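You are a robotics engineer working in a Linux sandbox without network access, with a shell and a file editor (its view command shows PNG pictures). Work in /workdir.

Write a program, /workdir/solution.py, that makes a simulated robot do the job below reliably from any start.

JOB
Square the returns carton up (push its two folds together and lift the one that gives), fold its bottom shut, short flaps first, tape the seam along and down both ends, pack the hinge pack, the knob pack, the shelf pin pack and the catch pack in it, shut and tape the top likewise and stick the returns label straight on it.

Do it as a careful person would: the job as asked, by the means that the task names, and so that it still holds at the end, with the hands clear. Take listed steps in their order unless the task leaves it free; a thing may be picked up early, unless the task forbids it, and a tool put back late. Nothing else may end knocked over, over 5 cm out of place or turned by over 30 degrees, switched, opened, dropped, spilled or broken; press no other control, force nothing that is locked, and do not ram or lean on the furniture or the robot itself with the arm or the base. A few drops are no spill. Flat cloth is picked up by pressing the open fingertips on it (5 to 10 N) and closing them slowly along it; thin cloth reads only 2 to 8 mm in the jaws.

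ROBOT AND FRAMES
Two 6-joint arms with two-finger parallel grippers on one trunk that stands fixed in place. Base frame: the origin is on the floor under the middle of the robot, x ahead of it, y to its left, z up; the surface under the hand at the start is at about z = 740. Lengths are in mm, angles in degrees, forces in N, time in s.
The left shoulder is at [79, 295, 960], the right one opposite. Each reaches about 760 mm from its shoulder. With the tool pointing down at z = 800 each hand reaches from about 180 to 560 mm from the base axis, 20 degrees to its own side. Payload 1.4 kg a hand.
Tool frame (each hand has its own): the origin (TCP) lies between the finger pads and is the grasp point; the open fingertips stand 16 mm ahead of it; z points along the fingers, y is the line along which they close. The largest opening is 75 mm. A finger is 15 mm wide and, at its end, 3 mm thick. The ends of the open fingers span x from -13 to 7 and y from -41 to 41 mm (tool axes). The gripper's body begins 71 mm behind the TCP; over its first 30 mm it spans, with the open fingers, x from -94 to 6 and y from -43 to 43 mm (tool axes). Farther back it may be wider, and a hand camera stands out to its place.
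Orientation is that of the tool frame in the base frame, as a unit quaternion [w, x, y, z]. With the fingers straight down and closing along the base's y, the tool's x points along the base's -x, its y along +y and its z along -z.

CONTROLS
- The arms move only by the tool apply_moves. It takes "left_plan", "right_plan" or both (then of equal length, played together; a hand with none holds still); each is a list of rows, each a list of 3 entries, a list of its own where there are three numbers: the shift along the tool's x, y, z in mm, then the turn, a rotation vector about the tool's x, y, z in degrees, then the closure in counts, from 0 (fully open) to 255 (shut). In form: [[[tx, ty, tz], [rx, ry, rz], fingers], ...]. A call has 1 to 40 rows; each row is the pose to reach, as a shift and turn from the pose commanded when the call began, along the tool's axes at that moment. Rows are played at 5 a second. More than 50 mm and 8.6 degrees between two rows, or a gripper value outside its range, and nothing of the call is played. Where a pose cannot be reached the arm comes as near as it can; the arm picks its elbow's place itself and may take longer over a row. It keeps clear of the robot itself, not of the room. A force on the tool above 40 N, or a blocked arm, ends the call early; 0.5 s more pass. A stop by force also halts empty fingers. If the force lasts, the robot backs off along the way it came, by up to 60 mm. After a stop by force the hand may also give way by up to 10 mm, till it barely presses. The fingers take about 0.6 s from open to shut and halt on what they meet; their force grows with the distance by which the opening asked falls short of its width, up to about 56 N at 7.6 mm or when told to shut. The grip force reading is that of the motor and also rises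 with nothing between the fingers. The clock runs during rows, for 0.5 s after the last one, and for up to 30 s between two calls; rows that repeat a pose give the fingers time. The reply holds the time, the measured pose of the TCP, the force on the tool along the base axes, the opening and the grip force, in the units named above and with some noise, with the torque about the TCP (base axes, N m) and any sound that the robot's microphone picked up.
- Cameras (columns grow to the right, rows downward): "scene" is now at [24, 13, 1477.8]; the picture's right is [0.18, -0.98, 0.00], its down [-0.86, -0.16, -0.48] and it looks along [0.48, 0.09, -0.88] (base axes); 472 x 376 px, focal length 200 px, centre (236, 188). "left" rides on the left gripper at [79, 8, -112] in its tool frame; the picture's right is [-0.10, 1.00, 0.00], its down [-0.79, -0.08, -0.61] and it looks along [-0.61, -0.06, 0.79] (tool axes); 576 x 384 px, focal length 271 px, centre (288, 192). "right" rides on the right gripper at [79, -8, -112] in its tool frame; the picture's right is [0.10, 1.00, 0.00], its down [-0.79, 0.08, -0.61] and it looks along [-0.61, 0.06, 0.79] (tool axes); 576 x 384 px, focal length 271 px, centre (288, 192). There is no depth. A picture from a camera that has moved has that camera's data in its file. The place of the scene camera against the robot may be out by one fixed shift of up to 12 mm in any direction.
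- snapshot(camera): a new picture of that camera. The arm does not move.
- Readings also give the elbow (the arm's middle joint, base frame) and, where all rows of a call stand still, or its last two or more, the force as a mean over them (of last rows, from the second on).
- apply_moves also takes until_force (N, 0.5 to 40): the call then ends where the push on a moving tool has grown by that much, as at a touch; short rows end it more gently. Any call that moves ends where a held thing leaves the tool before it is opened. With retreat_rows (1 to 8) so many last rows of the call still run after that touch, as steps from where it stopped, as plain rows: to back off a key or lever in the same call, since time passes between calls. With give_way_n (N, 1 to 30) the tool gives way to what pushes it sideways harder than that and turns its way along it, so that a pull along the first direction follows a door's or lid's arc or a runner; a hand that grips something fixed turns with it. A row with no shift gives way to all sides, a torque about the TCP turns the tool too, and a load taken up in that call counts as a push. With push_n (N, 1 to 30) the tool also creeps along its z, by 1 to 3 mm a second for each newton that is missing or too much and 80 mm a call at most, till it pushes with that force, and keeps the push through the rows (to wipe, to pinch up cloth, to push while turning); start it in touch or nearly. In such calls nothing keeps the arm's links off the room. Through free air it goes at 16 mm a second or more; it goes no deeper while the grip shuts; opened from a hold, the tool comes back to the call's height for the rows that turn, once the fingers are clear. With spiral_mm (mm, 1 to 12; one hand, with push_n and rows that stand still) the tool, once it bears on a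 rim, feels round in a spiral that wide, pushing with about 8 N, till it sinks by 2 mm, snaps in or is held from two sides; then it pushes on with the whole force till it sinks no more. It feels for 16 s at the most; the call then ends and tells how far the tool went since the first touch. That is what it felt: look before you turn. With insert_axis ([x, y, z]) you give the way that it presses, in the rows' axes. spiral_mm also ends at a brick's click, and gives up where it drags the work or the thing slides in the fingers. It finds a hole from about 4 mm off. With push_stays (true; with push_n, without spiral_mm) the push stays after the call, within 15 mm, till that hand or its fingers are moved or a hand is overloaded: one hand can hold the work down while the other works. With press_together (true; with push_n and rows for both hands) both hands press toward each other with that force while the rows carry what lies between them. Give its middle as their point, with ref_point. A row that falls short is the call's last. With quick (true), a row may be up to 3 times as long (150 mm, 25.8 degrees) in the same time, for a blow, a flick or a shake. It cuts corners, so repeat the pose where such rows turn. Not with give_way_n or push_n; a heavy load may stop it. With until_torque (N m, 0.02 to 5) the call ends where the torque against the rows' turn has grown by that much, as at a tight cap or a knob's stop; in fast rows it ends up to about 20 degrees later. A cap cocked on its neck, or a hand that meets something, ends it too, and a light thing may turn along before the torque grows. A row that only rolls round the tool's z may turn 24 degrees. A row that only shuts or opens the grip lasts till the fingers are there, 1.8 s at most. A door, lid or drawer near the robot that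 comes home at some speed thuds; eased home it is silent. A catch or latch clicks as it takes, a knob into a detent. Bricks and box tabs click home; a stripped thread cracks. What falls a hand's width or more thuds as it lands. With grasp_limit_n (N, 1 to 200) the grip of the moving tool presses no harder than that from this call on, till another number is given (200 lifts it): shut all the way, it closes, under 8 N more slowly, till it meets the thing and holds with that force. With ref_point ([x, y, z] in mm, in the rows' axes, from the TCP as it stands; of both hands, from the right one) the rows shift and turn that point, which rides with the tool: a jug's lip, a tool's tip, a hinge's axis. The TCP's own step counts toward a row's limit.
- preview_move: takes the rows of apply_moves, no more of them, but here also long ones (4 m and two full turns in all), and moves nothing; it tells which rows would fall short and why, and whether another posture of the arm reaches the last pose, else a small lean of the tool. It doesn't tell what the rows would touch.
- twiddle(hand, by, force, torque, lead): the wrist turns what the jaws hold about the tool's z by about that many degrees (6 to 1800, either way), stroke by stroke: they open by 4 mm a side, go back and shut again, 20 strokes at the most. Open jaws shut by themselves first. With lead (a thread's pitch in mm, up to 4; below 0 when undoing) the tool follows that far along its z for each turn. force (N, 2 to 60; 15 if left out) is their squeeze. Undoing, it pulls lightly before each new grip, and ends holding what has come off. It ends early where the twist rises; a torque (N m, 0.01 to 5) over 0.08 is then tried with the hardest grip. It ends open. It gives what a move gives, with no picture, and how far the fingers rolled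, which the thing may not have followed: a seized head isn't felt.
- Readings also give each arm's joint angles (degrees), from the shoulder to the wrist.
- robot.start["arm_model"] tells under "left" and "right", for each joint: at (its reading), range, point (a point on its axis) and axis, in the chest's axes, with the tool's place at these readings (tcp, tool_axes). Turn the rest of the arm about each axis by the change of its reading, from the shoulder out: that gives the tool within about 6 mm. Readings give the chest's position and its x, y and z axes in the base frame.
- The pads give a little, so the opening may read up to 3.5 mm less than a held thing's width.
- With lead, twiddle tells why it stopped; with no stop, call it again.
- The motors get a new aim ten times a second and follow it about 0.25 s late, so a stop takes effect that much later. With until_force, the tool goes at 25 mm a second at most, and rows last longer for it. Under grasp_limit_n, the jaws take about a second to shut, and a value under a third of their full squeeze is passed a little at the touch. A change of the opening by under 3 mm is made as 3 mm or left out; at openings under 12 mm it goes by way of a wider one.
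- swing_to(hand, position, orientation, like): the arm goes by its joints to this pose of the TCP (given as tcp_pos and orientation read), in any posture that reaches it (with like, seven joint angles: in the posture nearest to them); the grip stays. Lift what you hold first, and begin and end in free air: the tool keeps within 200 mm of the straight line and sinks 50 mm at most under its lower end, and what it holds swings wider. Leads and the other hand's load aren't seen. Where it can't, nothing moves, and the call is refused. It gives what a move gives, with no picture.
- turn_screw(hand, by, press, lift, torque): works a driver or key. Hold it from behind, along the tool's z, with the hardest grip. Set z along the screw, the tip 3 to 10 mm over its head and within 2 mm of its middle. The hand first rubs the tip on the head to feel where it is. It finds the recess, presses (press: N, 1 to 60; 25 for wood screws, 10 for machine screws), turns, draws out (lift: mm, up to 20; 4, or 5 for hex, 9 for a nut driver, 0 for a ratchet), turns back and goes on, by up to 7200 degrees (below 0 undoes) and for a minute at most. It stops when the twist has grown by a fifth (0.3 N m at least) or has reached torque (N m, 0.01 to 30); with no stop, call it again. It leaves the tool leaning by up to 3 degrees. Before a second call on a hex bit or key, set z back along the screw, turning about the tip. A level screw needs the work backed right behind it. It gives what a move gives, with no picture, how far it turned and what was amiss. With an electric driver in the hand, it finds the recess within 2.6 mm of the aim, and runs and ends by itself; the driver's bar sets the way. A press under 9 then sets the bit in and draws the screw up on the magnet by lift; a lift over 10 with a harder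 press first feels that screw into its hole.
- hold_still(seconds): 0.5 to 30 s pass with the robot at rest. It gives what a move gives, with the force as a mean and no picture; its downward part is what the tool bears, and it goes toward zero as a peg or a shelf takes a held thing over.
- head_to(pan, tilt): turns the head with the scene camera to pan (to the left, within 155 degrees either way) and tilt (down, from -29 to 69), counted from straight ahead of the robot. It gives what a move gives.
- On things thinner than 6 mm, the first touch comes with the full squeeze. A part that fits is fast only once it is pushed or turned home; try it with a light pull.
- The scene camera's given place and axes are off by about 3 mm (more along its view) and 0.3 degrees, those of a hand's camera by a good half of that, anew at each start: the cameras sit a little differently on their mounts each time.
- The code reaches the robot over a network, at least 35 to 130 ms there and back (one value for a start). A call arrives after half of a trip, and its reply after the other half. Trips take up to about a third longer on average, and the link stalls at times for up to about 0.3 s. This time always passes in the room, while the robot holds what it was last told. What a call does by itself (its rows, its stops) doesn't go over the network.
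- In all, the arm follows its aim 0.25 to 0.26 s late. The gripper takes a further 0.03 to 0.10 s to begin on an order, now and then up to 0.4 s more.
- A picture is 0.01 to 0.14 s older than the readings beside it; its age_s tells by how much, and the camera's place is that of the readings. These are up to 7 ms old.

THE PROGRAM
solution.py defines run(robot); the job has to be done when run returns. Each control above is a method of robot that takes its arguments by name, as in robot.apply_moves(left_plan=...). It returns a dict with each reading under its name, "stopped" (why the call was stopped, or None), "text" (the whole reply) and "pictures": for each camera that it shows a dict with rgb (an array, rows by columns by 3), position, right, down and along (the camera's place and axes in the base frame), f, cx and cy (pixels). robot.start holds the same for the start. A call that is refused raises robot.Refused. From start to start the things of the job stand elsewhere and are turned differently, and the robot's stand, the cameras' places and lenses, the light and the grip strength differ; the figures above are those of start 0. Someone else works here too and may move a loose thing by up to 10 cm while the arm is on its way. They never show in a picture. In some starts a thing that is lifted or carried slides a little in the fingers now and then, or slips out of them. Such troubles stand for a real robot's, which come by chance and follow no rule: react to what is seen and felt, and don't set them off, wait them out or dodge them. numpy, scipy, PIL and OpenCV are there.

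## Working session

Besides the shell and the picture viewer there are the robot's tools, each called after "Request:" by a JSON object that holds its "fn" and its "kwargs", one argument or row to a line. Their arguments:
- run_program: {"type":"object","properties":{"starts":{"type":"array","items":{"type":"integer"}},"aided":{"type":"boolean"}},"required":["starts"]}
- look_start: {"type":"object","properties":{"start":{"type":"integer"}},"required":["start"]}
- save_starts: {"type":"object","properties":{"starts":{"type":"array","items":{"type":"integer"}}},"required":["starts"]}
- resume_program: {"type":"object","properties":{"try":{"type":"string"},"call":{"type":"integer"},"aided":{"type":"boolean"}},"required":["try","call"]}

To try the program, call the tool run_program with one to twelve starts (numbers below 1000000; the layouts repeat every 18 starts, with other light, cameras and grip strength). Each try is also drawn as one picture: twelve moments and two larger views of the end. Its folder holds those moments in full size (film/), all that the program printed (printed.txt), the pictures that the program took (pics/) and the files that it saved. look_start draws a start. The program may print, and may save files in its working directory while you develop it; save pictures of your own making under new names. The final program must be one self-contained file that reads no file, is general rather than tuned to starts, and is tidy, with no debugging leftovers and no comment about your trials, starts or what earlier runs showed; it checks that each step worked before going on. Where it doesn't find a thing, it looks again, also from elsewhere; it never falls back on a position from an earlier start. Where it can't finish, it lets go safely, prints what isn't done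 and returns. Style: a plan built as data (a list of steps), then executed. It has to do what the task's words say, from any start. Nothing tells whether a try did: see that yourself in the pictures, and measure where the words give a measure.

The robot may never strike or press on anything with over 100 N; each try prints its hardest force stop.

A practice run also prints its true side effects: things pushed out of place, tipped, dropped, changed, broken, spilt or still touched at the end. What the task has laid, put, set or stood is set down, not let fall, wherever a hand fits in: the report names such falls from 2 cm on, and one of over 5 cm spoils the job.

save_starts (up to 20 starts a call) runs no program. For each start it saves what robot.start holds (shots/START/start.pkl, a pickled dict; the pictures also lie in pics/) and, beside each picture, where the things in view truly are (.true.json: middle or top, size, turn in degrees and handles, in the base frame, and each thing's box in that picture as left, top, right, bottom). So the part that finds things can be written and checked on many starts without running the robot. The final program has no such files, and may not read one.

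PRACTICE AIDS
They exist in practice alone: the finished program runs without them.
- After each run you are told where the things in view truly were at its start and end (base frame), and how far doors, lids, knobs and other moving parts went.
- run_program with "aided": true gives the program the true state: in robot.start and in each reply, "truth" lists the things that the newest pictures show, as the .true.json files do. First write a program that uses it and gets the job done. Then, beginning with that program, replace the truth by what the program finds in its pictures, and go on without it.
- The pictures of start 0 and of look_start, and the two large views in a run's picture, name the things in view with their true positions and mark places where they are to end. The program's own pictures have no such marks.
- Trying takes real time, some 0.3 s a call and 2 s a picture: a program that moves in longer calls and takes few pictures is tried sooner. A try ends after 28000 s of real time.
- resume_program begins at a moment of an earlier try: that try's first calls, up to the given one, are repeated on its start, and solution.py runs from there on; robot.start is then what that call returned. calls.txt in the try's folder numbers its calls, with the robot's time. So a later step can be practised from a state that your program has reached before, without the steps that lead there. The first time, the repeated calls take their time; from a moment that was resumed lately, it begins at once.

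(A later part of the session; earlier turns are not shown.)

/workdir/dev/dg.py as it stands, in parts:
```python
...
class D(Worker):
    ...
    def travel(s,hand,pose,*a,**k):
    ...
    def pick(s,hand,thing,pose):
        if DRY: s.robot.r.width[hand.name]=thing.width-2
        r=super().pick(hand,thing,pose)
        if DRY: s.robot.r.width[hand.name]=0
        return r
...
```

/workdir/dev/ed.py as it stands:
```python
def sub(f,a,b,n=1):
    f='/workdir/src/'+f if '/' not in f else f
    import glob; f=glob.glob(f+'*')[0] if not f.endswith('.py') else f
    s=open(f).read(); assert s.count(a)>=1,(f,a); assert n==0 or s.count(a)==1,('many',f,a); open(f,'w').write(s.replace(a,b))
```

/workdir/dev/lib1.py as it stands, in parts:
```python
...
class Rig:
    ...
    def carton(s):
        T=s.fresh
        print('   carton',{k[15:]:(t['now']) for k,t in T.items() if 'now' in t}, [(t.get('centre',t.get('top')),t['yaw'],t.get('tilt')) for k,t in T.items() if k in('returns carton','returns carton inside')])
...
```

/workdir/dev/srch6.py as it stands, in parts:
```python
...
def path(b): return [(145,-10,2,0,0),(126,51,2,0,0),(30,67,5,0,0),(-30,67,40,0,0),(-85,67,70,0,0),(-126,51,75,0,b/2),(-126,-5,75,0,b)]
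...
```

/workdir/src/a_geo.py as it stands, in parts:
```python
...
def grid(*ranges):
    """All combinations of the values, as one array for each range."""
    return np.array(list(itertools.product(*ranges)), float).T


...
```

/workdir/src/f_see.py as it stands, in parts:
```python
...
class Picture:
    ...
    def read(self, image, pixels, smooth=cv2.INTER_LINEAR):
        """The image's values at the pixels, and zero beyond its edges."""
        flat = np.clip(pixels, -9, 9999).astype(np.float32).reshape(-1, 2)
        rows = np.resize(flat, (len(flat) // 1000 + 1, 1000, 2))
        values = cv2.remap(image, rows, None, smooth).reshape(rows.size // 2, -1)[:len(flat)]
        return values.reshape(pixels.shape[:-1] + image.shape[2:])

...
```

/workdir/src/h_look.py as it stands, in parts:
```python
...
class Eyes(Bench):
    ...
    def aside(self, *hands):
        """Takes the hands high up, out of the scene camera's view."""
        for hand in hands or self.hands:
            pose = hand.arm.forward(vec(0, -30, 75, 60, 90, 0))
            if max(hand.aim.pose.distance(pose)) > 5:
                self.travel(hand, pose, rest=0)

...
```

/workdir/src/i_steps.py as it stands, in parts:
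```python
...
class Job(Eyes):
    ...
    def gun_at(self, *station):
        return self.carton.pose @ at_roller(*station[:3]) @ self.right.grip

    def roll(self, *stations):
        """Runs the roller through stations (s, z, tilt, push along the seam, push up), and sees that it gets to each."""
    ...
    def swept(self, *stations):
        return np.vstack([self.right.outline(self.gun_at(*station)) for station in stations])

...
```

```bash
cd /workdir; cat dev/dg.py; cat dev/ed.py; cat sm lg dr drall; ls dev; cat /tmp/t1.py
```

```text
# debugging layer over the tidy sources
import sys,pickle,os,time,glob,builtins,zlib
sys.path.insert(0,'/workdir/src')
import importlib
for _m in sorted(glob.glob('/workdir/src/?_*.py')): _last=importlib.import_module(os.path.basename(_m)[:-3]); globals().update({k:v for k,v in vars(_last).items() if not k.startswith('__')})
DRY=os.environ.get('DRY')
def log(*a,**k):
    with open('log.txt','a') as f: builtins.print(*a,file=f)
if not DRY: print=_last.print=log
np.set_printoptions(precision=1,suppress=True,linewidth=220)
cv2.setNumThreads(1)
I=lambda v:' '.join('%.0f'%x for x in v)
TRUE={'carton':'returns carton','tape gun':'red tape gun','leaflet':'carton leaflet'}
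TB={0:(540,-148),1:(495,-248),2:(537,-197),3:(539,-254),4:(632,-204),5:(547,-153),6:(634,-202),7:(543,-250),8:(588,-95),9:(536,-202),10:(502,-100),11:(546,-99),12:(536,-101),13:(547,-101),14:(583,-96),15:(584,-201),16:(540,-253),17:(546,-205)}
class Spy:
    def __init__(s,robot):
        s.r=robot; s.start=robot.start; s.Refused=robot.Refused; s.n=0; s.truth={}; s.fresh={}; s.note(robot.start,0)
    def note(s,r,snap):
        if not snap: s.fresh={}
        if r.get('truth') is not None and (snap or not s.truth): s.fresh.update({t['name']:t for t in r['truth']}); s.truth.update(s.fresh)
    def __getattr__(s,name):
        def f(**kw):
            r=getattr(s.r,name)(**kw)
            if name!='preview_move': s.n+=1
            if name=='snapshot' and 'heard' in r.get('text',''): print('    (between calls)',[l for l in r['text'].split('\n') if 'heard' in l])
            s.note(r,name=='snapshot'); return r
        return f
def slim(p):
    q=copy.copy(p); q.hand=None
    for k in('edges','wide_edges','halved'): vars(q).pop(k,None)
    return q
def true_carton(T,old,gauge):
    """the carton by the truth, in the convention nearest to the old one"""
    W={k.split()[2]:t for k,t in T.items() if k.endswith('wall')}; out=[]
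    for k,t in W.items():
        c,z=vec(*t['centre']),unit(vec(*t['axis'])); e=unit(vec(*t['pivot'])-c); a=180-t['now'] if k=='back' else t['now']
        if k=='back': u=e; d=rot(z,a)@u; n=np.cross(z,u); m=c-80*d-2*n
        else: d=e if k=='left' else -e; u=rot(z,-a)@d; sg=1 if k=='left' else -1; m=c+sg*110*u+sg*2*np.cross(d,z)
        out.append((m,u,z,d))
    if not out: return None
    m,x,z,d=np.mean(out,axis=0); x0,z0=x,z
    z=z*np.sign(z@old.pose.R[:,2]+1e-6); x=x*np.sign(x@old.pose.R[:,0]+1e-6)
    P=Pose(m,axes(z,np.cross(z,x))); c=old.at(gauge@P); d=d*np.sign(d@P.R[:,1]); c.lean=atan2d(d@P.R[:,0],d@P.R[:,1])
    for k,t in T.items():
        if k.endswith('flap'):
            w=k.split(); end=(1 if w[3]=='bottom' else -1)*int(np.sign(z@z0)); kind=int(w[2] in('front','back'))
            side=(1 if w[2] in('right','back') else -1)*int(np.sign(np.cross(z0,x0)@P.R[:,1]) if kind else np.sign(x0@x))
            c.angles[end,kind,side]=t['now']
    return c
def why(hand,st,q):
    tool=np.vstack([hand.tool(st.gap,touching=True),st.load]); b=hand.arm.outline(q,tool); o=[(k.gaps(b).min(),'B'+I(k.pose.p)+'/'+I(2*k.half),b[k.gaps(b).argmin()],k.gaps(b).argmin()) for k in st.blocks]
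    if st.others is not None:
        d=norm(b[:,None,:3]-st.others[:,:3])-b[:,None,3]-st.others[:,3]; i,j=np.unravel_index(d.argmin(),d.shape); o.append((d.min(),'other '+I(st.others[j]),b[i],i))
    m=min(o,key=lambda t:t[0]); return f'{m[0]:.0f} {m[1]} ball {m[3]}/{len(b)} {I(m[2])}'
WHY=os.environ.get('WHY','@')
class D(Worker):
    verbose=False; mem={}; gauge=Pose(); watching=False; cheat=True; looks_=0
    def __init__(s,robot):
        super().__init__(Spy(robot)); s.t0=time.time()
    SKIP=('robot','reading','t0','mem','verbose','watching','cheat')
    def keep(s):
        if DRY: return
        s.mem[s.robot.n]=zlib.compress(pickle.dumps((s.robot.truth,{k:v for k,v in s.__dict__.items() if k not in s.SKIP})))
        with open('states.pk','ab') as f: pickle.dump((s.robot.n,s.mem[s.robot.n]),f)
    def mark(s,n):
        if DRY: return print('=',n,end=' ') if n not in('slide','stand_up','shift 55','park_gun') else print('=',n,I(s.carton.pose.p if n!='park_gun' else s.gun.pose.p),I([(s.carton if n!='park_gun' else s.gun).pose.yaw]),end=' ')
        s.keep(); print(f'== {n} at call {s.robot.n}, clock {s.reading["clock"]:.0f}, real {time.time()-s.t0:.0f}, cpu {time.process_time():.0f}')
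    def act(s,*a):
        n=s.robot.n; super().act(*a)
        if s.robot.n>n or DRY: s.mark(' '.join(map(str,a)))
    def recover(s):
        if DRY: raise Failure('dry')
        super().recover(); s.mark('recovered')
    def carry_out(s,words,actions):
        print(f'STEP {[p[0] for p in PLAN+[(words,0)]].index(words)} {words} {s.robot.n}') if not DRY else 0; return super().carry_out(words,actions)
    def look_at_flaps(s):
        if DRY: return
        b=dict(s.carton.angles); super().look_at_flaps()
        if max(abs(b[k]-s.carton.angles[k]) for k in b)>13: print('   flaps',I(list(b.values())[:4]),'->',I(list(s.carton.angles.values())[:4]))
    def resume(s,run,call):
        with open(glob.glob(f'/workdir/runs/{run}*/states.pk')[0],'rb') as f:
            while f.peek(1):
                k,v=pickle.load(f)
                if k<=call: s.mem[k]=v
        if not DRY:
            with open('states.pk','wb') as f:
                for kv in s.mem.items(): pickle.dump(kv,f)
        T,rest=pickle.loads(zlib.decompress(s.mem[max(s.mem)])); s.robot.n=call; s.robot.truth=T; s.__dict__.update(rest)
        for h in s.hands:
            if DRY: s.robot.r.set(h)
            else: h.update(s.reading)
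        return s
    def play(s,rows,options):
        for hand,ws in rows.items():
            m=min(hand.arm.inverse(w.pose)[1] for w in ws)
            if m<2: print('  !! room',hand.name,round(m,1))
        try: super().play(rows,options)
        except Failure:
            for hand in rows: s.show(hand)
            print('    STOP',s.robot.n,(s.reading['stopped'] or str([l for l in s.reading['text'].split('\n') if 'reach' in l]))[:300]); s.keep(); raise
        if s.verbose:
            for hand in rows: s.show(hand)
        known=('clock','left_','right_','chest','head pan','left joints','right joints','stopped','stops so far')
        ex=[l for l in s.reading['text'].split('\n') if l and not l.startswith(known)]
        if ex: print('    TEXT',s.robot.n,ex)
        s.keep()
    def anchor(s,hand):
        e=lambda:I(hand.nominal.forward(hand.q).p-hand.sent.p); a=e(); super().anchor(hand); print('    anchor',hand.name,a,'->',e(),hand.adrift)
    def plan(s,hand,stages,what,**o):
        poses,cost=choose(hand,stages,**o)
        if cost>LOUD:
            r=[hand.arm.inverse(p) for p in poses]
            c=[st.clearance(hand,q[None])[0] for (q,_),st in zip(r,stages)]
            print(f'  plan {hand.name[0]} {what}: cost {cost:.0f} room {I([x[1] for x in r])} clear {I(c)}')
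            if WHY in what: [print('\n      ',why(hand,st,q),'tool',I(p.p),I(p.R[:,2]*10)) for (q,_),st,p in zip(r,stages,poses)]
        if cost>=1e3: raise Failure(f"the {hand.name} hand has no room to {what}")
        return poses
    def plan_grip(s,stages,what,hands=None):
        cost,hand=min(((rate(hand,stages),hand) for hand in hands or s.hands),key=lambda o:o[0].min()); i=cost.argmin()
        if cost[i]>LOUD:
            al=[((st.poses+sh)[i],st) for st in stages for sh in st.shifts]
            r=[hand.arm.inverse(p) for p,st in al]
            c=[st.clearance(hand,q[None])[0] for (q,_),(_,st) in zip(r,al)]
            print(f'  grip {hand.name[0]} {what}: cost {cost[i]:.0f} room {I([x[1] for x in r])} clear {I(c)}')
            if WHY in what: [print('      ',why(hand,st,q),'tool',I(p.p),I(p.R[:,2]*10)) for (q,_),(p,st) in zip(r,al)]
        if cost[i]>=1e3: raise Failure(f"no hand has room to {what}")
        return hand,[st.poses[i] for st in stages]
    def travel(s,hand,pose,*a,**k):
        try: super().travel(hand,pose,*a,**k)
        except Failure as e:
            if 'no free way' in str(e):
                for nm,p in(('from',hand.aim.pose),('to',pose)):
                    q,room=hand.arm.inverse(p); b=hand.arm.outline(q,hand.tool(a[0] if a and not hand.thing else None))
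                    c={t.name[:6]:int(clearance(b,t.blocks())) for t in s.things if t is not hand.thing}; c['trunk']=int(clearance(b,TRUNK)); c['other']=int(clearance(b,[],s.other(hand).outline()))
                    print('   NOWAY',nm,I(p.p),'room %.0f'%room,{k:v for k,v in c.items() if v<15})
            raise
    def show(s,hand):
        p=hand.pose(); a=hand.aim.pose
        print(f"[{s.robot.n}] {hand.name[0]} p={I(p.p)} e={I(p.p-a.p)}|{I(rotvec(p.R@a.R.T))} F={I(hand.force)} g={hand.gap:.0f}/{hand.squeeze:.0f} q={I(hand.q)}")
    def snap(s,c,name):
        if not DRY: p=s.picture(c); cv2.imwrite(name+'.png',p.rgb[:,:,::-1]); pickle.dump(slim(p),open(name+'.pkl','wb'))
    def true(s,th,T=None):
        T=s.robot.fresh if T is None else T
        if th.name=='carton': return true_carton(T,th,s.gauge)
        t=T.get(TRUE.get(th.name,th.name))
        if t and 'centre' in t:
            tw=th.at(s.gauge@level(*t['centre'],t['yaw'])); tw.tilt=t.get('tilt')
            if th.turn==90 and tw.pose.R[:,0]@th.pose.R[:,0]<0: tw.pose=tw.pose@Pose(R=rot(Z,180))
            return tw
    def tell(s,th,tr):
        o=f'{th.name[:6]} {I(th.pose.p)} y{th.pose.yaw:.0f}'
        up=lambda c:[c.lean,*list(c.angles.values())[:4]]
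        if th.name=='carton': o+=' ['+I(up(th))+']'
        if tr:
            o+=f' ERR {I(th.pose.p-tr.pose.p)}|{I(rotvec(th.pose.R@tr.pose.R.T))}'+(f' tilt{tr.tilt}' if getattr(tr,'tilt',0) else '')
            if th.name=='carton': o+=' ['+I(np.subtract(up(th),up(tr)))+']'
        return o
    def accept(s,thing,found,share,pictures):
        tr=s.true(found) if s.things and hasattr(s,'surveyed') else None
        if hasattr(s,'surveyed'):
            with open(f'look{s.robot.n}.pk','wb') as f: pickle.dump(dict(thing=thing,found=found,true=tr,pictures=[slim(p) for p in pictures[-3:]],screens=s.screens(thing),T=s.robot.fresh),f)
            print(f'   look {s.robot.n} {"".join(p.camera[0] for p in pictures)} {share:.2f}',s.tell(found,tr),'moved',I(thing.pose.distance(found.pose)))
        if s.cheat and tr and thing.name=='carton':
            if max(found.pose.distance(tr.pose))>5 or abs(found.lean-tr.lean)>5 or share<=thing.sure: print('      (truth used)'); found=tr; share=1
        return super().accept(thing,found,share,pictures)
    def survey(s):
        if DRY:
            T=s.robot.truth; s.carton.turn=60; s.things=[s.table,s.carton,s.leaflet,s.feeder,s.gun,*s.packs.values()]; s.table.pose=level(*TB[s.robot.r.n],740,0)
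            for th in s.things[1:]:
                t=T[TRUE.get(th.name,th.name)]; th.pose=level(*t['centre'],t['yaw'])
            s.carton.pose=s.carton.pose@Pose((80,0,4.5),rot(X,90)); s.aside(); return
        super().survey(); s.surveyed=True
        E=[(th.pose.p,tr.pose.p) for th in s.things[3:] for tr in [s.true(th,s.robot.truth)] if tr]
        if E:
            a,b=np.array(E).transpose(1,0,2); w=np.array([1,3,.5,.5,.5,.5])[:len(a)]; ca,cb=w@a/w.sum(),w@b/w.sum(); da,db=(a-ca)[:,:2],(b-cb)[:,:2]
            yaw=atan2d(w@(db[:,0]*da[:,1]-db[:,1]*da[:,0]),w@(da*db).sum(1)); s.gauge=Pose(ca*(1,1,0),rot(Z,yaw))@Pose(-cb*(1,1,0))
            print('  gauge',I((ca-cb)),'%.1f'%yaw,'errs',' '.join('%.0f'%norm(th.pose.p-tr.pose.p) for th in s.things[1:] for tr in [s.true(th,s.robot.truth)] if tr))
    def look(s,thing): return Pose() if DRY else super().look(thing)
    def bare_of_tape(s):
        if not DRY: return super().bare_of_tape()
        for out,h in ((-X,s.left),(X,s.right)): s.peek(s.carton.pose@(114*out+32*Z),-s.carton.pose.R@(out+.8*Z),(200,250,300),[h])
        return []
    def picture(s,*a): return None if DRY else super().picture(*a)
    def label_at(s,p): return False if DRY else super().label_at(p)
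    def inspect_label(s): return DRY or super().inspect_label()
    def follows(s,thing): return True if DRY else super().follows(thing)
    def glance(s,thing): return True if DRY else super().glance(thing)
    def check_grip(s,hand):
        if DRY: return 0,0
        r=super().check_grip(hand); print('      slip',I(r),'gap %.1f/%.0f'%(hand.gap,hand.squeeze)); return r
    def watch(s,tag):
        if DRY: return
        if not s.watching: return print('   ##',tag,'F',I(s.left.force),'|',I(s.right.force)) if str(tag).startswith(('floor','miss','label','follows')) else where(s,tag) if tag=='roll' and s.robot.start.get('truth') else 0
        s.robot.snapshot(camera='scene'); c=s.true(s.carton)
        print('   ##',s.robot.n,tag,c and s.tell(c,None),c and 'z '+I(c.pose.R[:,2]*100),'F',I(s.left.force),'|',I(s.right.force))
    def pick(s,hand,thing,pose):
        if DRY: s.robot.r.width[hand.name]=thing.width-2
        r=super().pick(hand,thing,pose)
        if DRY: s.robot.r.width[hand.name]=0
        return r
if DRY: _last.ATTEMPTS=1
LOUD=int(os.environ.get('LOUD',30))
def away(g):
    if not DRY: g.snap('scene','end')
    g.robot.head_to(pan=150,tilt=-20)
def steps(g,a=0,b=99):
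    try: left=g.work(PLAN[a:b])
    except Exception: import traceback; print(traceback.format_exc()[-900:]); left=[('crash',0)]
    print('END',g.robot.n,'%.0f'%g.reading['clock'],'NOT DONE '+left[0][0] if left else 'done')
def where(g,tag=''):
    g.robot.snapshot(camera='scene'); h=g.right; t=g.robot.fresh.get('red tape gun'); c=g.true(g.carton,g.robot.truth) or g.carton
    F=h.pose()@h.grip.inv(); o=''
    if t and t.get('handles'):
        m,hd=g.gauge@vec(*t['centre']),g.gauge@vec(*t['handles'][0]); a,b=unit(F.R@vec(-93,-18.5,0)),unit(hd-m)
        R=rot(np.cross(a,b)+1e-9,np.degrees(np.arccos(min(1,a@b))))@F.R; G=c.pose.inv()@Pose(m,R); o=f'true {I(G@Gun.ROLLER)} t{atan2d(G.R[2,1],G.R[0,1]):.0f}'
    G=g.carton.pose.inv()@F; A=g.carton.pose.inv()@h.aim.pose@h.grip.inv()
    print('  ',g.robot.n,tag,o,'| fk',I(G@Gun.ROLLER),'t%.0f'%atan2d(G.R[2,1],G.R[0,1]),'| aim',I(A@Gun.ROLLER),'F',I(c.pose.R.T@h.force),'c',I(g.carton.pose.inv()@c.pose.p))
def ends(g,tag,which='L'):
    c=g.carton.pose
    for nm,t,w,h in (("T",(0,0,55),-Z,g.left),("R",(114,0,20),c.R@vec(-1,0,-.8),g.right),("L",(-114,0,20),c.R@vec(1,0,-.8),g.left)):
        if nm in which: p=g.peek(c@t,w,(200,250,300),[h]); cv2.imwrite(tag+nm+".png",p.rgb[:,:,::-1]); pickle.dump((slim(p),g.carton),open(tag+nm+".pkl","wb"))
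def sub(f,a,b,n=1):
    f='/workdir/src/'+f if '/' not in f else f
    import glob; f=glob.glob(f+'*')[0] if not f.endswith('.py') else f
    s=open(f).read(); assert s.count(a)>=1,(f,a); assert n==0 or s.count(a)==1,('many',f,a); open(f,'w').write(s.replace(a,b))
#!/usr/bin/env python3
# summary of the last n runs' logs: troubles and big errors only
import sys,glob,re
n=int(sys.argv[1]) if len(sys.argv)>1 else 1
for d in sorted(glob.glob('/workdir/runs/*'))[-n:]:
    print('##',d[14:]); last=''; seen={}
    try: L=open(d+'/log.txt').read().split('\n')
    except Exception as e: print(e); continue
    for l in L:
        s=l.strip()
        if s.startswith('=='): last=s[3:].split(', clock')[0].replace(' at call','@'); continue
        if s.startswith(('STEP','##','[','plan','grip','gauge','!!','STOP')) or not s: continue
        if s.startswith('look'):
            m=re.search(r'ERR ([-\d ]+)\|([-\d ]+)',s); sh=float(s.split()[3]); mv=[float(x) for x in s.split('moved')[1].split()]
            e=max(abs(float(x)) for x in m.group(1).split()) if m else 0; a=abs(float(m.group(2).split()[2])) if m else 0
            if e<7 and a<5 and sh>.62 and mv[0]<20 and mv[1]<15: continue
        m=re.match(r'\d+ (\w+) true (\S+) (\S+) (\S+) .*aim (\S+) (\S+) (\S+)',s)
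        if m and max(abs(float(m[k])-float(m[k+3])) for k in(2,3,4))<17: continue
        if s.startswith('anchor') or s.endswith("['heard: snap']"): continue
        if s.startswith('slip'):
            if max(float(x) for x in s.split()[1:3])<8: continue
        if s.startswith(('TEXT','(between')) and not re.search('thud|crack|tear|snap|crush|left the',s): continue
        key=re.sub(r'[-\d. ]','',s)[:40]; seen[key]=seen.get(key,0)+1
        if seen[key]>3: continue
        print(' ',('('+last+') ' if last else '')+s[:int(sys.argv[2]) if len(sys.argv)>2 else 150]); last=''
#!/bin/bash
d=$(ls -d /workdir/runs/* | tail -${1:-1} | head -1); echo $d; cat $d/log.txt | cut -c1-${2:-190}
#!/usr/bin/env python3
# dry run of solution.py: perfect tracking; prints reach warnings
import os,sys,pickle,tempfile
os.environ['DRY']='1'; sys.path[:0]=['/workdir/dev','/workdir']
from dg import *
import lay
LEAF={6:(819,-231,-90),13:(757,-68,-89)}
class Dry:
    class Refused(Exception): pass
    def __init__(s,n=5):
        s.n=n; s.start=pickle.load(open(f'/workdir/shots/{n}/start.pkl','rb')); T={**lay.load(n),**pickle.load(open(f'/workdir/sv/{n}/truth.pk','rb'))}
        if 'carton leaflet' not in T: T['carton leaflet']=dict(name='carton leaflet',centre=(*LEAF[n][:2],873),yaw=LEAF[n][2])
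        s.start['truth']=list(T.values()); s.r=dict(s.start); s.r['text']=''; s.r['stopped']=None; s.r['truth']=None; s.width={h:0 for h in HANDS}
        s.cmd={h:Arm(h).forward(np.delete(np.array(s.r[h+'_joint angles']),2)) for h in HANDS}
    def set(s,h): s.r[h.name+'_joint angles']=list(np.insert(h.q,2,0)); s.r[h.name+'_finger_gap']=h.gap; s.cmd[h.name]=h.sent
    def apply_moves(s,**kw):
        for h in HANDS:
            if h+'_plan' in kw:
                p,r,c=kw[h+'_plan'][-1]; s.cmd[h]=s.cmd[h]@Pose(p,from_rotvec(r)); n=len(kw[h+'_plan'])
                s.r[h+'_joint angles']=list(np.insert(Arm(h).inverse(s.cmd[h])[0],2,0)); s.r[h+'_finger_gap']=max(s.width[h],round(75*(1-c/255),1))
        s.r['clock']+=n/5+.6
        return dict(s.r)
    def hold_still(s,**kw): return dict(s.r)
    head_to=snapshot=hold_still
if __name__=='__main__':
    import solution
    os.chdir(tempfile.mkdtemp())
    for n in sys.argv[1:] or [5]: print('#### layout',n); solution.run(Dry(int(n)))
#!/bin/bash
export OMP_NUM_THREADS=1
L=(${@:-$(seq 0 17)}); h=$(( (${#L[@]}+1)/2 ))
python3 -u ./dr ${L[@]:0:$h} > /tmp/dA.txt 2>&1 & 
: > /tmp/dB.txt; [ ${#L[@]} -gt 1 ] && python3 -u ./dr ${L[@]:$h} > /tmp/dB.txt 2>&1; wait
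cat /tmp/dA.txt /tmp/dB.txt | sed -e 's/= survey //; s/= \(make_room\|square\|tip_short\|fold_short [0-9]*\|fold_long -*1\|crease_long\|stow [a-z ]*pack\|lay_over\|set_upright\) //g; s/ 769 / /; s/ 746 / /; s/ 874 / /; s/ 795 / /; s/= //g' | tr '\n' ' ' | sed 's/#### layout/\n/g; s/   */  /g' | cut -c1-${W:-420}
__pycache__
ba.py
ba1.py
ba2.py
base0.py
calall.py
core.py
crop.py
dbg.py
design.py
dg.py
dry.py
ed.py
f.py
fitarm.py
fitfk.py
fitk.py
gunm.py
hyp.py
lay.py
lib1.py
lk.py
m.py
mos.py
orth18.py
outl.py
packs.py
park.py
rp.py
shape.py
srch1.py
srch2.py
srch3.py
srch4.py
srch5.py
srch6.py
st.py
state
sv.py
t_turn.py
tips.py
tmp1.py
top.py
tr.py
two.py
why.py
z.py
import os,sys; os.environ['DRY']='1'; sys.path[:0]=['/workdir/dev','/workdir']
from dg import *
import importlib.machinery as M; dr=M.SourceFileLoader('dr','/workdir/dr').load_module()
g=D(dr.Dry(6)); g.survey(); c=g.carton; c.lean=0; c.fold(0,90); c.fold(1,90); c.fold(0,90,-1); c.fold(1,90,-1)
g.things=[g.table,c,g.gun]; g.gun.pose=level(350,-660,769,20); g.right.hold(g.gun,WORK_GRIP); g.right.gap=22
last=[(-80,67,84),(-104,63,85),(-110,66,85),(-140,66,85),(-140,36,85),(-126,36,85),(-126,-20,85)]
for x,y,yaw in [(400,-220,-94),(400,-180,-94),(400,-180,-82),(430,-220,-94),(430,-180,-90),(450,-200,-90),(430,-150,-86),(430,-150,-74),(400,-140,-80)]:
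    c.pose=level(x,y,795,yaw); others=g.swept(*last); o=[]
    st=(165,-14,3),(126,65,3),(-10,64,30),(-80,63,84),(-126,-20,85),(-175,10,40)
    rooms=[g.right.arm.inverse(g.gun_at(*s))[1] for s in st]
    gaps=[clearance(g.right.outline(g.gun_at(*s)),TRUNK+g.table.blocks()) for s in st]
    for lim in (52,62,72):
        R=ATTITUDES[slant(ATTITUDES,Z)<lim]; spots=grid(range(-90,91,30),(-70,-55,66)).T
        index,spot=grid(range(len(R)),range(len(spots))).astype(int); top=np.column_stack([spots,np.full(len(spots),55)])
        stage=Stage(c.pose@touching(top[spot],Z,R[index]),slant(R[index],Z)**2/600,g.blocks(),0,others,shifts=[Z*25])
        cost=rate(g.left,[stage],keep=20000); p=stage.poses[cost.argmin()]
        o.append('%.0f %s s%.0f'%(cost.min(),I(spots[spot[cost.argmin()]]),slant(p.R,Z)))
    print(x,y,yaw,'R room',I(rooms),'gap',I(gaps),'|',' | '.join(o))
```

```bash
cd /workdir; cat > build <<'EOF'
#!/usr/bin/env python3
# build [out]: the single tidy file
import glob,re,sys,ast
text=open('/workdir/src/head.txt').read()
for f in sorted(glob.glob('/workdir/src/?_*.py')):
    s=open(f).read()
    s=re.sub(r'^from [a-z]_\w+ import \*\n','',s)
    s=re.sub(r'\n    def watch\(self, tag\):\n        pass\n','',s)
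    s=re.sub(r'^ *self\.watch\(.*\)\n','',s,flags=re.M)
    text+=s
ast.parse(text); assert 'watch' not in text
open(sys.argv[1] if len(sys.argv)>1 else '/workdir/solution.py','w').write(text)
print(len(text.split('\n')),'lines')
EOF
chmod +x build
cat > src/head.txt <<'EOF'
"""Squares the returns carton up, shuts and tapes its bottom, packs it, shuts and tapes its top, and labels it.

The job is the list PLAN near the end of this file. Lengths are in mm, angles in degrees and forces in N."""
EOF
./build /tmp/sol.py; python3 -c "import sys; sys.path.insert(0,'/tmp'); import sol"; cp -r src bak/src_2010; ./mk 099_start24 268 6 7; cat solution.py
```

```text
2297 lines
import sys; sys.path.insert(0,'/workdir/dev')
from dg import *
def run(robot):
    g=D(robot); L,R=g.hands; g.watching=False; g.cheat=False
    g.resume('099_start24',268); L,R=g.hands
    
    steps(g,6,7)
    
    away(g)
```

Request:
{"fn": "resume_program", "kwargs": {
  "try": "099_start24",
  "call": 268,
  "aided": true
}}

```text
start 24: the program ran to its end; ended at 602 s after 51 calls; force stops 0; side effects: none; picture: runs/105_start24/film.png
truly, at the start (base frame, mm): hinge pack middle [350.0, 113.0, 760.0], turned 22.0 degrees; returns carton inside top [433.0, -120.0, 823.0], turned -90.0 degrees; knob pack middle [336.0, 259.0, 759.0], turned -128.0 degrees; shelf pin pack middle [513.0, 59.0, 755.0], turned 170.0 degrees; catch pack middle [483.0, 151.0, 757.0], turned -178.0 degrees; returns label middle [610.0, 120.0, 815.0], turned -90.0 degrees; returns carton left bottom flap middle [390.0, -90.0, 748.0], turned to 0.0 degrees (shut 90.0, open 0.0); returns carton front bottom flap middle [386.0, -120.0, 742.0], turned to 0.0 degrees (shut 90.0, open 0.0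); returns carton back bottom flap middle [386.0, -280.0, 751.0], turned to 0.0 degrees (shut 90.0, open 0.0); returns carton left wall middle [480.0, -90.0, 748.0], turned to 2.0 degrees (shut 90.0, open 0.0); returns carton back wall middle [480.0, -280.0, 751.0], turned to 178.0 degrees (shut 90.0, open 0.0); returns carton left top flap middle [570.0, -90.0, 748.0], turned to 0.0 degrees (shut 90.0, open 0.0); returns carton front top flap middle [574.0, -120.0, 742.0], turned to 0.0 degrees (shut 90.0, open 0.0); returns carton back top flap middle [574.0, -280.0, 751.0], turned to 0.0 degrees (shut 90.0, open 0.0); label feeder middle [636.0, 120.0, 777.0], turned -90.0 degrees
truly, at the end (base frame, mm): returns carton back top flap middle [317.0, -234.0, 889.0], turned to 1.1 degrees (shut 90.0, open 0.0); returns carton right top flap middle [403.0, -342.0, 885.0], turned to 0.0 degrees (shut 90.0, open 0.0)
truly, parts that move: returns carton left bottom flap turns from 90 (shut) to 0 (open) degrees: 0 at the start, 0 to 90 on the way, 89.9 at the end; returns carton front bottom flap turns from 90 (shut) to 0 (open) degrees: 0 at the start, 0 to 90.3 on the way, 90.2 at the end; returns carton back bottom flap turns from 90 (shut) to 0 (open) degrees: 0 at the start, 0 to 90.3 on the way, 90.2 at the end; returns carton left wall turns from 90 (shut) to 0 (open) degrees: 2 at the start, 2 to 89.6 on the way, 89.6 at the end; returns carton back wall turns from 90 (shut) to 0 (open) degrees: 178 at the start, 90.4 to 178 on the way, 90.4 at the end; returns carton left top flap turns from 90 (shut) to 0 (open) degrees: 0 at the start, 0 to 0 on the way, -0 at the end; returns carton front top flap turns from 90 (shut) to 0 (open) degrees: 0 at the start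, -13.1 to 0 on the way, -5.1 at the end; returns carton back top flap turns from 90 (shut) to 0 (open) degrees: 0 at the start, 0 to 1.3 on the way, 1.1 at the end
```

```bash
cd /workdir; ./lg
```

```text
/workdir/runs/105_start24
STEP 6 turn the carton over 268
   look 274 slr 0.69 carton 463 -145 875 y-86 [1 90 90 90 90] ERR -1 -1 1|0 0 2 [0 0 0 -0 -0] moved 1 0
   ## follows 0.63 [-1.  6. -7. -2. -0.  3.] F -5 15 2 | 3 -13 -2
   ## follows 0.64 [-2.  6. -3. -1.  0.  3.] F -1 12 -4 | 2 -13 -2
   ## follows 0.69 [-4.  4.  0. -0. -0.  4.] F -1 13 -4 | 2 -13 -2
   ## follows 0.72 [-4.  1.  4.  2.  0.  4.] F 0 12 -3 | 4 -13 -2
   ## follows 0.77 [-0.  2.  4. -3.  2.  3.] F -4 15 0 | 1 -11 -0
   ## follows 0.73 [-3.  2. -2. -1. -1.  2.] F -4 14 1 | 0 -10 1
   ## follows 0.72 [-2.  2.  3.  3. -0.  3.] F -4 16 0 | 1 -12 1
   ## follows 0.73 [-1.  4.  1.  1. -0.  2.] F -4 15 0 | 1 -12 1
   ## follows 0.75 [-0.  5.  1.  1.  0.  2.] F -5 15 -0 | 0 -11 0
   ## follows 0.76 [-1. -3. -0. -0. -1.  0.] F -4 15 3 | 0 -12 1
   look 300 slr 0.74 carton 412 -182 825 y-85 [1 90 90 90 90] ERR 0 -2 2|1 0 0 [0 0 0 -0 -0] moved 3 1
  grip l stand the carton up: cost 40 room 34 35 44 51 70 33 36 30 23 8 clear 15 17 32 22 20 20 20 19 18 40
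   look 306 sl 0.76 carton 413 -181 825 y-85 [-0 -1 5 1 -4] ERR 1 -1 2|1 0 0 [0 -1 5 1 -6] moved 1 0
   look 316 sl 0.70 carton 394 -230 795 y-88 [-0 2 -2 -4 2] ERR 3 -2 0|0 0 -1 [0 2 -2 1 1] moved 9 0
== turn_over at call 316, clock 593, real 141, cpu 10
STEP 15 take the hands away 316
== aside at call 317, clock 599, real 146, cpu 10
END 317 599 done
```

```bash
cd /workdir; python3 - <<'EOF'
import sys; sys.path.insert(0,'dev')
from ed import sub
sub('i_','''        pin = self.pin(left, grid((-90, -60, -30, 0, 30, 60, 90), (-66, -45, 66)).T, self.swept((-80, 67, 84), *last))
        self.travel(left, pin + Z * 25, 0)
        self.go(left, pin, Way(pin, push=-16 * Z, at=TIP), step=8, rest=1)
        self.roll(*last)
        self.go(right, self.gun_at(-130, -14, 85), step=9, rest=1)
        self.go(left, Way(pin), pin + Z * 25, step=12)
        self.aside(left)
''','''        if empty:
            pin = self.pin(left, grid((-90, -60, -30, 0, 30, 60, 90), (-66, -45, 66)).T, self.swept((-80, 67, 84), *last))
            self.travel(left, pin + Z * 25, 0)
            self.go(left, pin, Way(pin, push=-16 * Z, at=TIP), step=8, rest=1)
        self.roll(*last)
        self.go(right, self.gun_at(-130, -14, 85), step=9, rest=1)
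        if empty:
            self.go(left, Way(pin), pin + Z * 25, step=12)
            self.aside(left)
''')
sub('i_','''        if carton.taped:
            return
        self.aside(left)
        if max(self.pick(right, gun''','''        if carton.taped:
            return
        empty = any(pack in self.things for pack in self.packs.values())
        self.aside(left)
        if max(self.pick(right, gun''')
EOF
grep -n "^STEP\|^==" runs/099_start19/log.txt | tail -22 | cut -c1-60; grep -n "^STEP\|^==" runs/099_start22/log.txt | tail -16 | cut -c1-60
```

```text
101:== turn_over at call 374, clock 743, real 1334, cpu 112
102:STEP 7 pack the hinge pack 374
116:== stow hinge pack at call 413, clock 819, real 1457, cp
117:STEP 8 pack the knob pack 413
129:== recovered at call 447, clock 878, real 1552, cpu 126
137:== stow knob pack at call 466, clock 913, real 1616, cpu
138:STEP 9 pack the shelf pin pack 466
146:== stow shelf pin pack at call 485, clock 947, real 1677
147:STEP 10 pack the catch pack 485
161:== stow catch pack at call 524, clock 1016, real 1798, c
162:STEP 11 fold the top shut 524
165:== shift 55 at call 539, clock 1042, real 1851, cpu 138
169:== tip_short at call 555, clock 1064, real 1891, cpu 141
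172:== fold_short 134 at call 574, clock 1093, real 1942, cp
175:== fold_long 1 at call 593, clock 1130, real 2024, cpu 1
178:== fold_long -1 at call 607, clock 1150, real 2067, cpu 
181:== crease_long at call 623, clock 1171, real 2102, cpu 1
182:STEP 12 tape the top 623
207:== recovered at call 674, clock 1270, real 2339, cpu 158
230:== recovered at call 725, clock 1368, real 2582, cpu 167
272:== recovered at call 808, clock 1526, real 2950, cpu 177
304:STEP 15 take the hands away 846
154:== shift 55 at call 498, clock 953, real 1771, cpu 124
158:== tip_short at call 514, clock 975, real 1812, cpu 127
161:== fold_short 134 at call 534, clock 1003, real 1863, cp
164:== fold_long 1 at call 553, clock 1042, real 1946, cpu 1
167:== fold_long -1 at call 567, clock 1061, real 1990, cpu 
170:== crease_long at call 583, clock 1082, real 2029, cpu 1
171:STEP 12 tape the top 583
205:== tape at call 652, clock 1222, real 2367, cpu 145
206:STEP 13 stick the label on 652
208:== take_label at call 662, clock 1242, real 2404, cpu 14
216:== stick_label at call 686, clock 1291, real 2532, cpu 1
219:== inspect_label at call 689, clock 1295, real 2538, cpu
220:STEP 14 put the tape gun back 689
227:== return_gun at call 706, clock 1319, real 2576, cpu 15
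228:STEP 15 take the hands away 706
229:== aside at call 707, clock 1323, real 2580, cpu 151
```

```bash
cd /workdir; POST="ends(g,'e','TRL')" ./mk 099_start19 623 12 13
```

```text
(no output)
```

Request:
{"fn": "resume_program", "kwargs": {
  "try": "099_start19",
  "call": 623,
  "aided": true
}}

```text
start 19: the program ran to its end; ended at 1383 s after 134 calls; force stops 0; side effects: none; picture: runs/106_start19/film.png
truly, at the start (base frame, mm): returns carton middle [297.0, -224.0, 742.0], turned -53.0 degrees; hinge pack middle [470.0, 201.0, 760.0], turned -104.0 degrees; returns carton inside top [259.0, -252.0, 823.0], turned -53.0 degrees; knob pack middle [254.0, 265.0, 759.0], turned -139.0 degrees; shelf pin pack middle [241.0, 73.0, 755.0], turned -28.0 degrees; catch pack middle [359.0, 131.0, 757.0], turned 85.0 degrees; returns label middle [464.0, 65.0, 815.0], turned -94.0 degrees; returns carton left wall middle [279.0, -200.0, 748.0], turned to 2.0 degrees (shut 90.0, open 0.0); returns carton left top flap middle [351.0, -146.0, 748.0], turned to 0.0 degrees (shut 90.0, open 0.0); returns carton front top flap middle [372.0, -168.0, 742.0], turned to 0.0 degrees (shut 90.0, open 0.0); returns carton left bottom flap middle [207.0, -254.0, 748.0], turned to 0.0 degrees (shut 90.0, open 0.0); returns carton front bottom flap middle [222.0, -280.0, 742.0], turned to 0.0 degrees (shut 90.0, open 0.0); returns carton back wall middle [392.0, -353.0, 751.0], turned to 178.0 degrees (shut 90.0, open 0.0); returns carton back top flap middle [468.0, -296.0, 751.0], turned to 0.0 degrees (shut 90.0, open 0.0); returns carton back bottom flap middle [317.0, -409.0, 751.0], turned to 0.0 degrees (shut 90.0, open 0.0); label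 feeder middle [490.0, 63.0, 777.0], turned -94.0 degrees
truly, at the end (base frame, mm): returns carton middle [479.0, -251.0, 795.0], turned -92.0 degrees; returns carton left top flap middle [400.0, -177.0, 844.0], turned to 90.0 degrees (shut 90.0, open 0.0); returns carton left wall middle [401.0, -137.0, 795.0], turned to 89.6 degrees (shut 90.0, open 0.0); returns carton back top flap middle [356.0, -248.0, 848.0], turned to 90.2 degrees (shut 90.0, open 0.0); returns carton front top flap middle [438.0, -250.0, 848.0], turned to 90.3 degrees (shut 90.0, open 0.0); returns carton back wall middle [315.0, -246.0, 795.0], turned to 90.4 degrees (shut 90.0, open 0.0); carton leaflet middle [685.0, -330.0, 873.0], turned -95.0 degrees
truly, parts that move: returns carton left wall turns from 90 (shut) to 0 (open) degrees: 2 at the start, 2 to 89.6 on the way, 89.6 at the end; returns carton left top flap turns from 90 (shut) to 0 (open) degrees: 0 at the start, -1 to 135.7 on the way, 90 at the end; returns carton front top flap turns from 90 (shut) to 0 (open) degrees: 0 at the start, -0.7 to 90.3 on the way, 90.3 at the end; returns carton left bottom flap turns from 90 (shut) to 0 (open) degrees: 0 at the start, 0 to 0 on the way, 0 at the end; returns carton front bottom flap turns from 90 (shut) to 0 (open) degrees: 0 at the start, 0 to 90.2 on the way, 90 at the end; returns carton back wall turns from 90 (shut) to 0 (open) degrees: 178 at the start, 90.4 to 178 on the way, 90.4 at the end; returns carton back top flap turns from 90 (shut) to 0 (open) degrees: 0 at the start, -0.2 to 90.3 on the way, 90.2 at the end; returns carton back bottom flap turns from 90 (shut) to 0 (open) degrees: 0 at the start, 0 to 90.2 on the way, 90 at the end
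```

```bash
cd /workdir; ./lg; cat dev/mos.py
```

```text
/workdir/runs/106_start19
STEP 12 tape the top 623
   look 627 sr 0.78 tape g 345 -660 769 y19 ERR 2 2 0|-0 0 0 moved 4 0
   look 632 sr 0.80 tape g 343 -663 821 y19 ERR 0 1 -1|-1 2 0 moved 6 2
      slip 6 2 gap 21.8/56
   look 635 sl 0.81 carton 404 -226 792 y-93 [-1 87 86 45 47] ERR 1 -2 -3|0 0 -1 [-1 -1 -1 -0 0] moved 1 0
   look 640 sl 0.70 carton 404 -229 793 y-94 [-1 79 85 91 91] ERR 1 -5 -2|0 0 -1 [-0 -11 -5 0 1] moved 3 0
   look 643 slr 0.76 tape g 393 -437 916 y-115 ERR 2 0 -3|38 -83 -45 tilt88 moved 4 1
      slip 3 1 gap 21.8/55
   645 roll true 142 1 -10 t2 | fk 141 2 -13 t3 | aim 140 0 -14 F 3 2 -5 c -5 -2 2
    TEXT 646 ['heard: rip']
   647 roll true 125 -2 -11 t2 | fk 126 0 -12 t4 | aim 126 -2 -15 F 7 2 -3 c -5 -2 2
    TEXT 648 ['heard: snap, rip']
   649 roll true 124 0 45 t2 | fk 126 2 42 t4 | aim 126 -2 40 F 6 1 -6 c -5 -2 2
   651 roll true 116 -8 70 t0 | fk 115 -5 66 t1 | aim 128 -3 68 F -1 -1 -7 c -5 -2 2
   653 roll true 105 -4 73 t2 | fk 105 -1 69 t3 | aim 108 0 70 F 1 1 -7 c -5 -2 2
    TEXT 654 ['heard: rip']
   655 roll true 102 -1 67 t2 | fk 100 4 68 t3 | aim 102 1 66 F 0 0 5 c -5 -2 2
    TEXT 656 ['heard: rip']
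   657 roll true 52 -3 67 t4 | fk 47 2 68 t4 | aim 42 -2 66 F 2 -1 4 c -5 -2 2
    TEXT 660 ['heard: rip, rip, rip']
   661 roll true -5 -0 66 t30 | fk -6 3 69 t31 | aim -10 0 64 F 3 -0 6 c -5 -2 2
    TEXT 662 ['heard: rip']
   663 roll true -37 -7 66 t62 | fk -40 -5 71 t63 | aim -53 -2 63 F 3 -1 5 c -5 -2 2
    TEXT 664 ['heard: rip']
   665 roll true -47 -4 64 t61 | fk -50 -1 70 t62 | aim -60 2 63 F 3 -2 5 c -5 -2 2
    TEXT 666 ['heard: rip, rip']
   667 roll true -79 -2 65 t85 | fk -85 -0 72 t87 | aim -90 2 63 F 3 -1 5 c -5 -2 2
    TEXT 668 ['heard: rip']
   669 roll true -96 -1 63 t85 | fk -101 1 71 t87 | aim -104 0 63 F 4 -2 5 c -5 -2 2
   671 roll true -105 1 66 t85 | fk -112 0 68 t85 | aim -112 -1 66 F 1 1 -4 c -5 -2 2
   673 roll true -137 2 59 t82 | fk -143 1 62 t83 | aim -141 -1 66 F 4 -2 -3 c -5 -2 2
   675 roll true -134 -1 36 t84 | fk -141 -1 39 t85 | aim -138 -2 39 F 5 -2 -1 c -5 -2 2
   677 roll true -122 -9 34 t86 | fk -119 -8 37 t86 | aim -126 -1 37 F -4 1 -6 c 6 -2 2
   679 roll true -121 -7 8 t90 | fk -115 -7 8 t90 | aim -126 5 -20 F -1 -4 7 c 8 -3 2
   681 roll true -121 -10 7 t90 | fk -115 -8 6 t90 | aim -126 7 -30 F 1 -7 16 c 8 -3 2
   683 roll true -123 -12 4 t89 | fk -116 -9 4 t89 | aim -126 10 -40 F 4 -11 26 c 8 -3 2
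   685 roll true -124 -15 4 t89 | fk -115 -12 -0 t90 | aim -126 14 -50 F 6 -14 31 c 8 -3 2
tape the top: the tape gun is stuck
   look 693 sr 0.81 tape g 347 -665 834 y19 ERR 1 1 -3|-1 1 -0 tilt2 moved 6 1
      slip 3 1 gap 21.8/56
   look 701 s 0.65 carton 401 -244 794 y-92 [-1 85 88 71 90] moved 15 2
   look 702 s 0.67 carton 401 -244 795 y-91 [-0 89 88 70 89] moved 1 0
== recovered at call 703, clock 1293, real 292, cpu 9
  plan l turn the carton: cost 1081 room 32 32 31 31 30 30 29 29 28 28 30 clear 1 12 10 8 6 4 1 -1 -1 -1 0
tape the top: the left hand has no room to turn the carton
   look 710 s 0.69 carton 401 -244 795 y-91 [0 91 89 69 88] moved 0 0
   look 711 s 0.69 carton 401 -243 795 y-91 [0 90 89 70 86] moved 0 0
== recovered at call 712, clock 1305, real 305, cpu 10
  plan l turn the carton: cost 1081 room 32 32 31 31 30 30 29 29 28 28 30 clear 2 12 10 8 6 4 1 -1 -1 -1 0
tape the top: the left hand has no room to turn the carton
   look 719 s 0.69 carton 401 -243 795 y-91 [0 90 89 70 85] moved 0 0
   look 720 s 0.68 carton 401 -243 795 y-91 [0 90 89 70 84] moved 0 0
== recovered at call 721, clock 1315, real 319, cpu 13
  plan l turn the carton: cost 1078 room 32 32 32 31 30 30 37 37 37 37 33 clear 1 12 10 8 6 4 2 2 2 2 -1
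tape the top: the left hand has no room to turn the carton
   look 728 s 0.67 carton 401 -243 795 y-91 [0 90 90 70 84] moved 0 0
   look 729 s 0.69 carton 401 -243 795 y-91 [-0 90 90 70 83] moved 0 0
== recovered at call 730, clock 1326, real 335, cpu 16
  plan l turn the carton: cost 1081 room 32 32 31 31 30 30 29 29 28 28 30 clear 1 12 10 8 6 4 1 -1 -1 -1 0
tape the top: the left hand has no room to turn the carton
   look 737 s 0.69 carton 401 -243 794 y-91 [0 91 91 70 83] moved 0 0
   look 738 s 0.68 carton 401 -243 794 y-91 [0 90 91 70 83] moved 0 0
== recovered at call 739, clock 1337, real 349, cpu 19
  plan l turn the carton: cost 1081 room 32 32 32 31 30 30 29 29 28 28 30 clear 1 12 10 8 6 4 1 -1 -1 -1 0
tape the top: the left hand has no room to turn the carton
STEP 15 take the hands away 739
== free_hands at call 745, clock 1348, real 361, cpu 20
END 745 1348 NOT DONE tape the top
# mos.py out files... : mosaic, 2 columns
import sys,cv2,numpy as np
ims=[cv2.resize(cv2.imread(f),(576,384)) for f in sys.argv[1:]]
ims+=[0*ims[0]]*(len(ims)%2)
cv2.imwrite('/tmp/a.png',np.vstack([np.hstack(ims[k:k+2]) for k in range(0,len(ims),2)]))
```

```bash
cd /workdir/runs/106_start19; ls pics | tr '\n' ' ' | cut -c1-900; python3 ../../dev/mos.py eT.png eR.png eL.png $(ls pics/*scene.png | sed -n 27p)
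```

```text
677_right.json 677_right.png 681_scene.json 681_scene.png 682_right.json 682_right.png 686_scene.json 686_scene.png 687_right.json 687_right.png 689_scene.json 689_scene.png 690_left.json 690_left.png 694_scene.json 694_scene.png 695_left.json 695_left.png 696_scene.json 696_scene.png 697_left.json 697_left.png 698_right.json 698_right.png 700_scene.json 700_scene.png 702_scene.json 702_scene.png 704_scene.json 704_scene.png 706_scene.json 706_scene.png 708_scene.json 708_scene.png 710_scene.json 710_scene.png 712_scene.json 712_scene.png 716_scene.json 716_scene.png 718_scene.json 718_scene.png 720_scene.json 720_scene.png 722_scene.json 722_scene.png 724_scene.json 724_scene.png 726_scene.json 726_scene.png 728_scene.json 728_scene.png 730_scene.json 730_scene.png 732_scene.json 732_scene.png 734_scene.json 734_scene.png 736_scene.json 736_scene.png 738_scene.json 738_scene.png 740_sce
```

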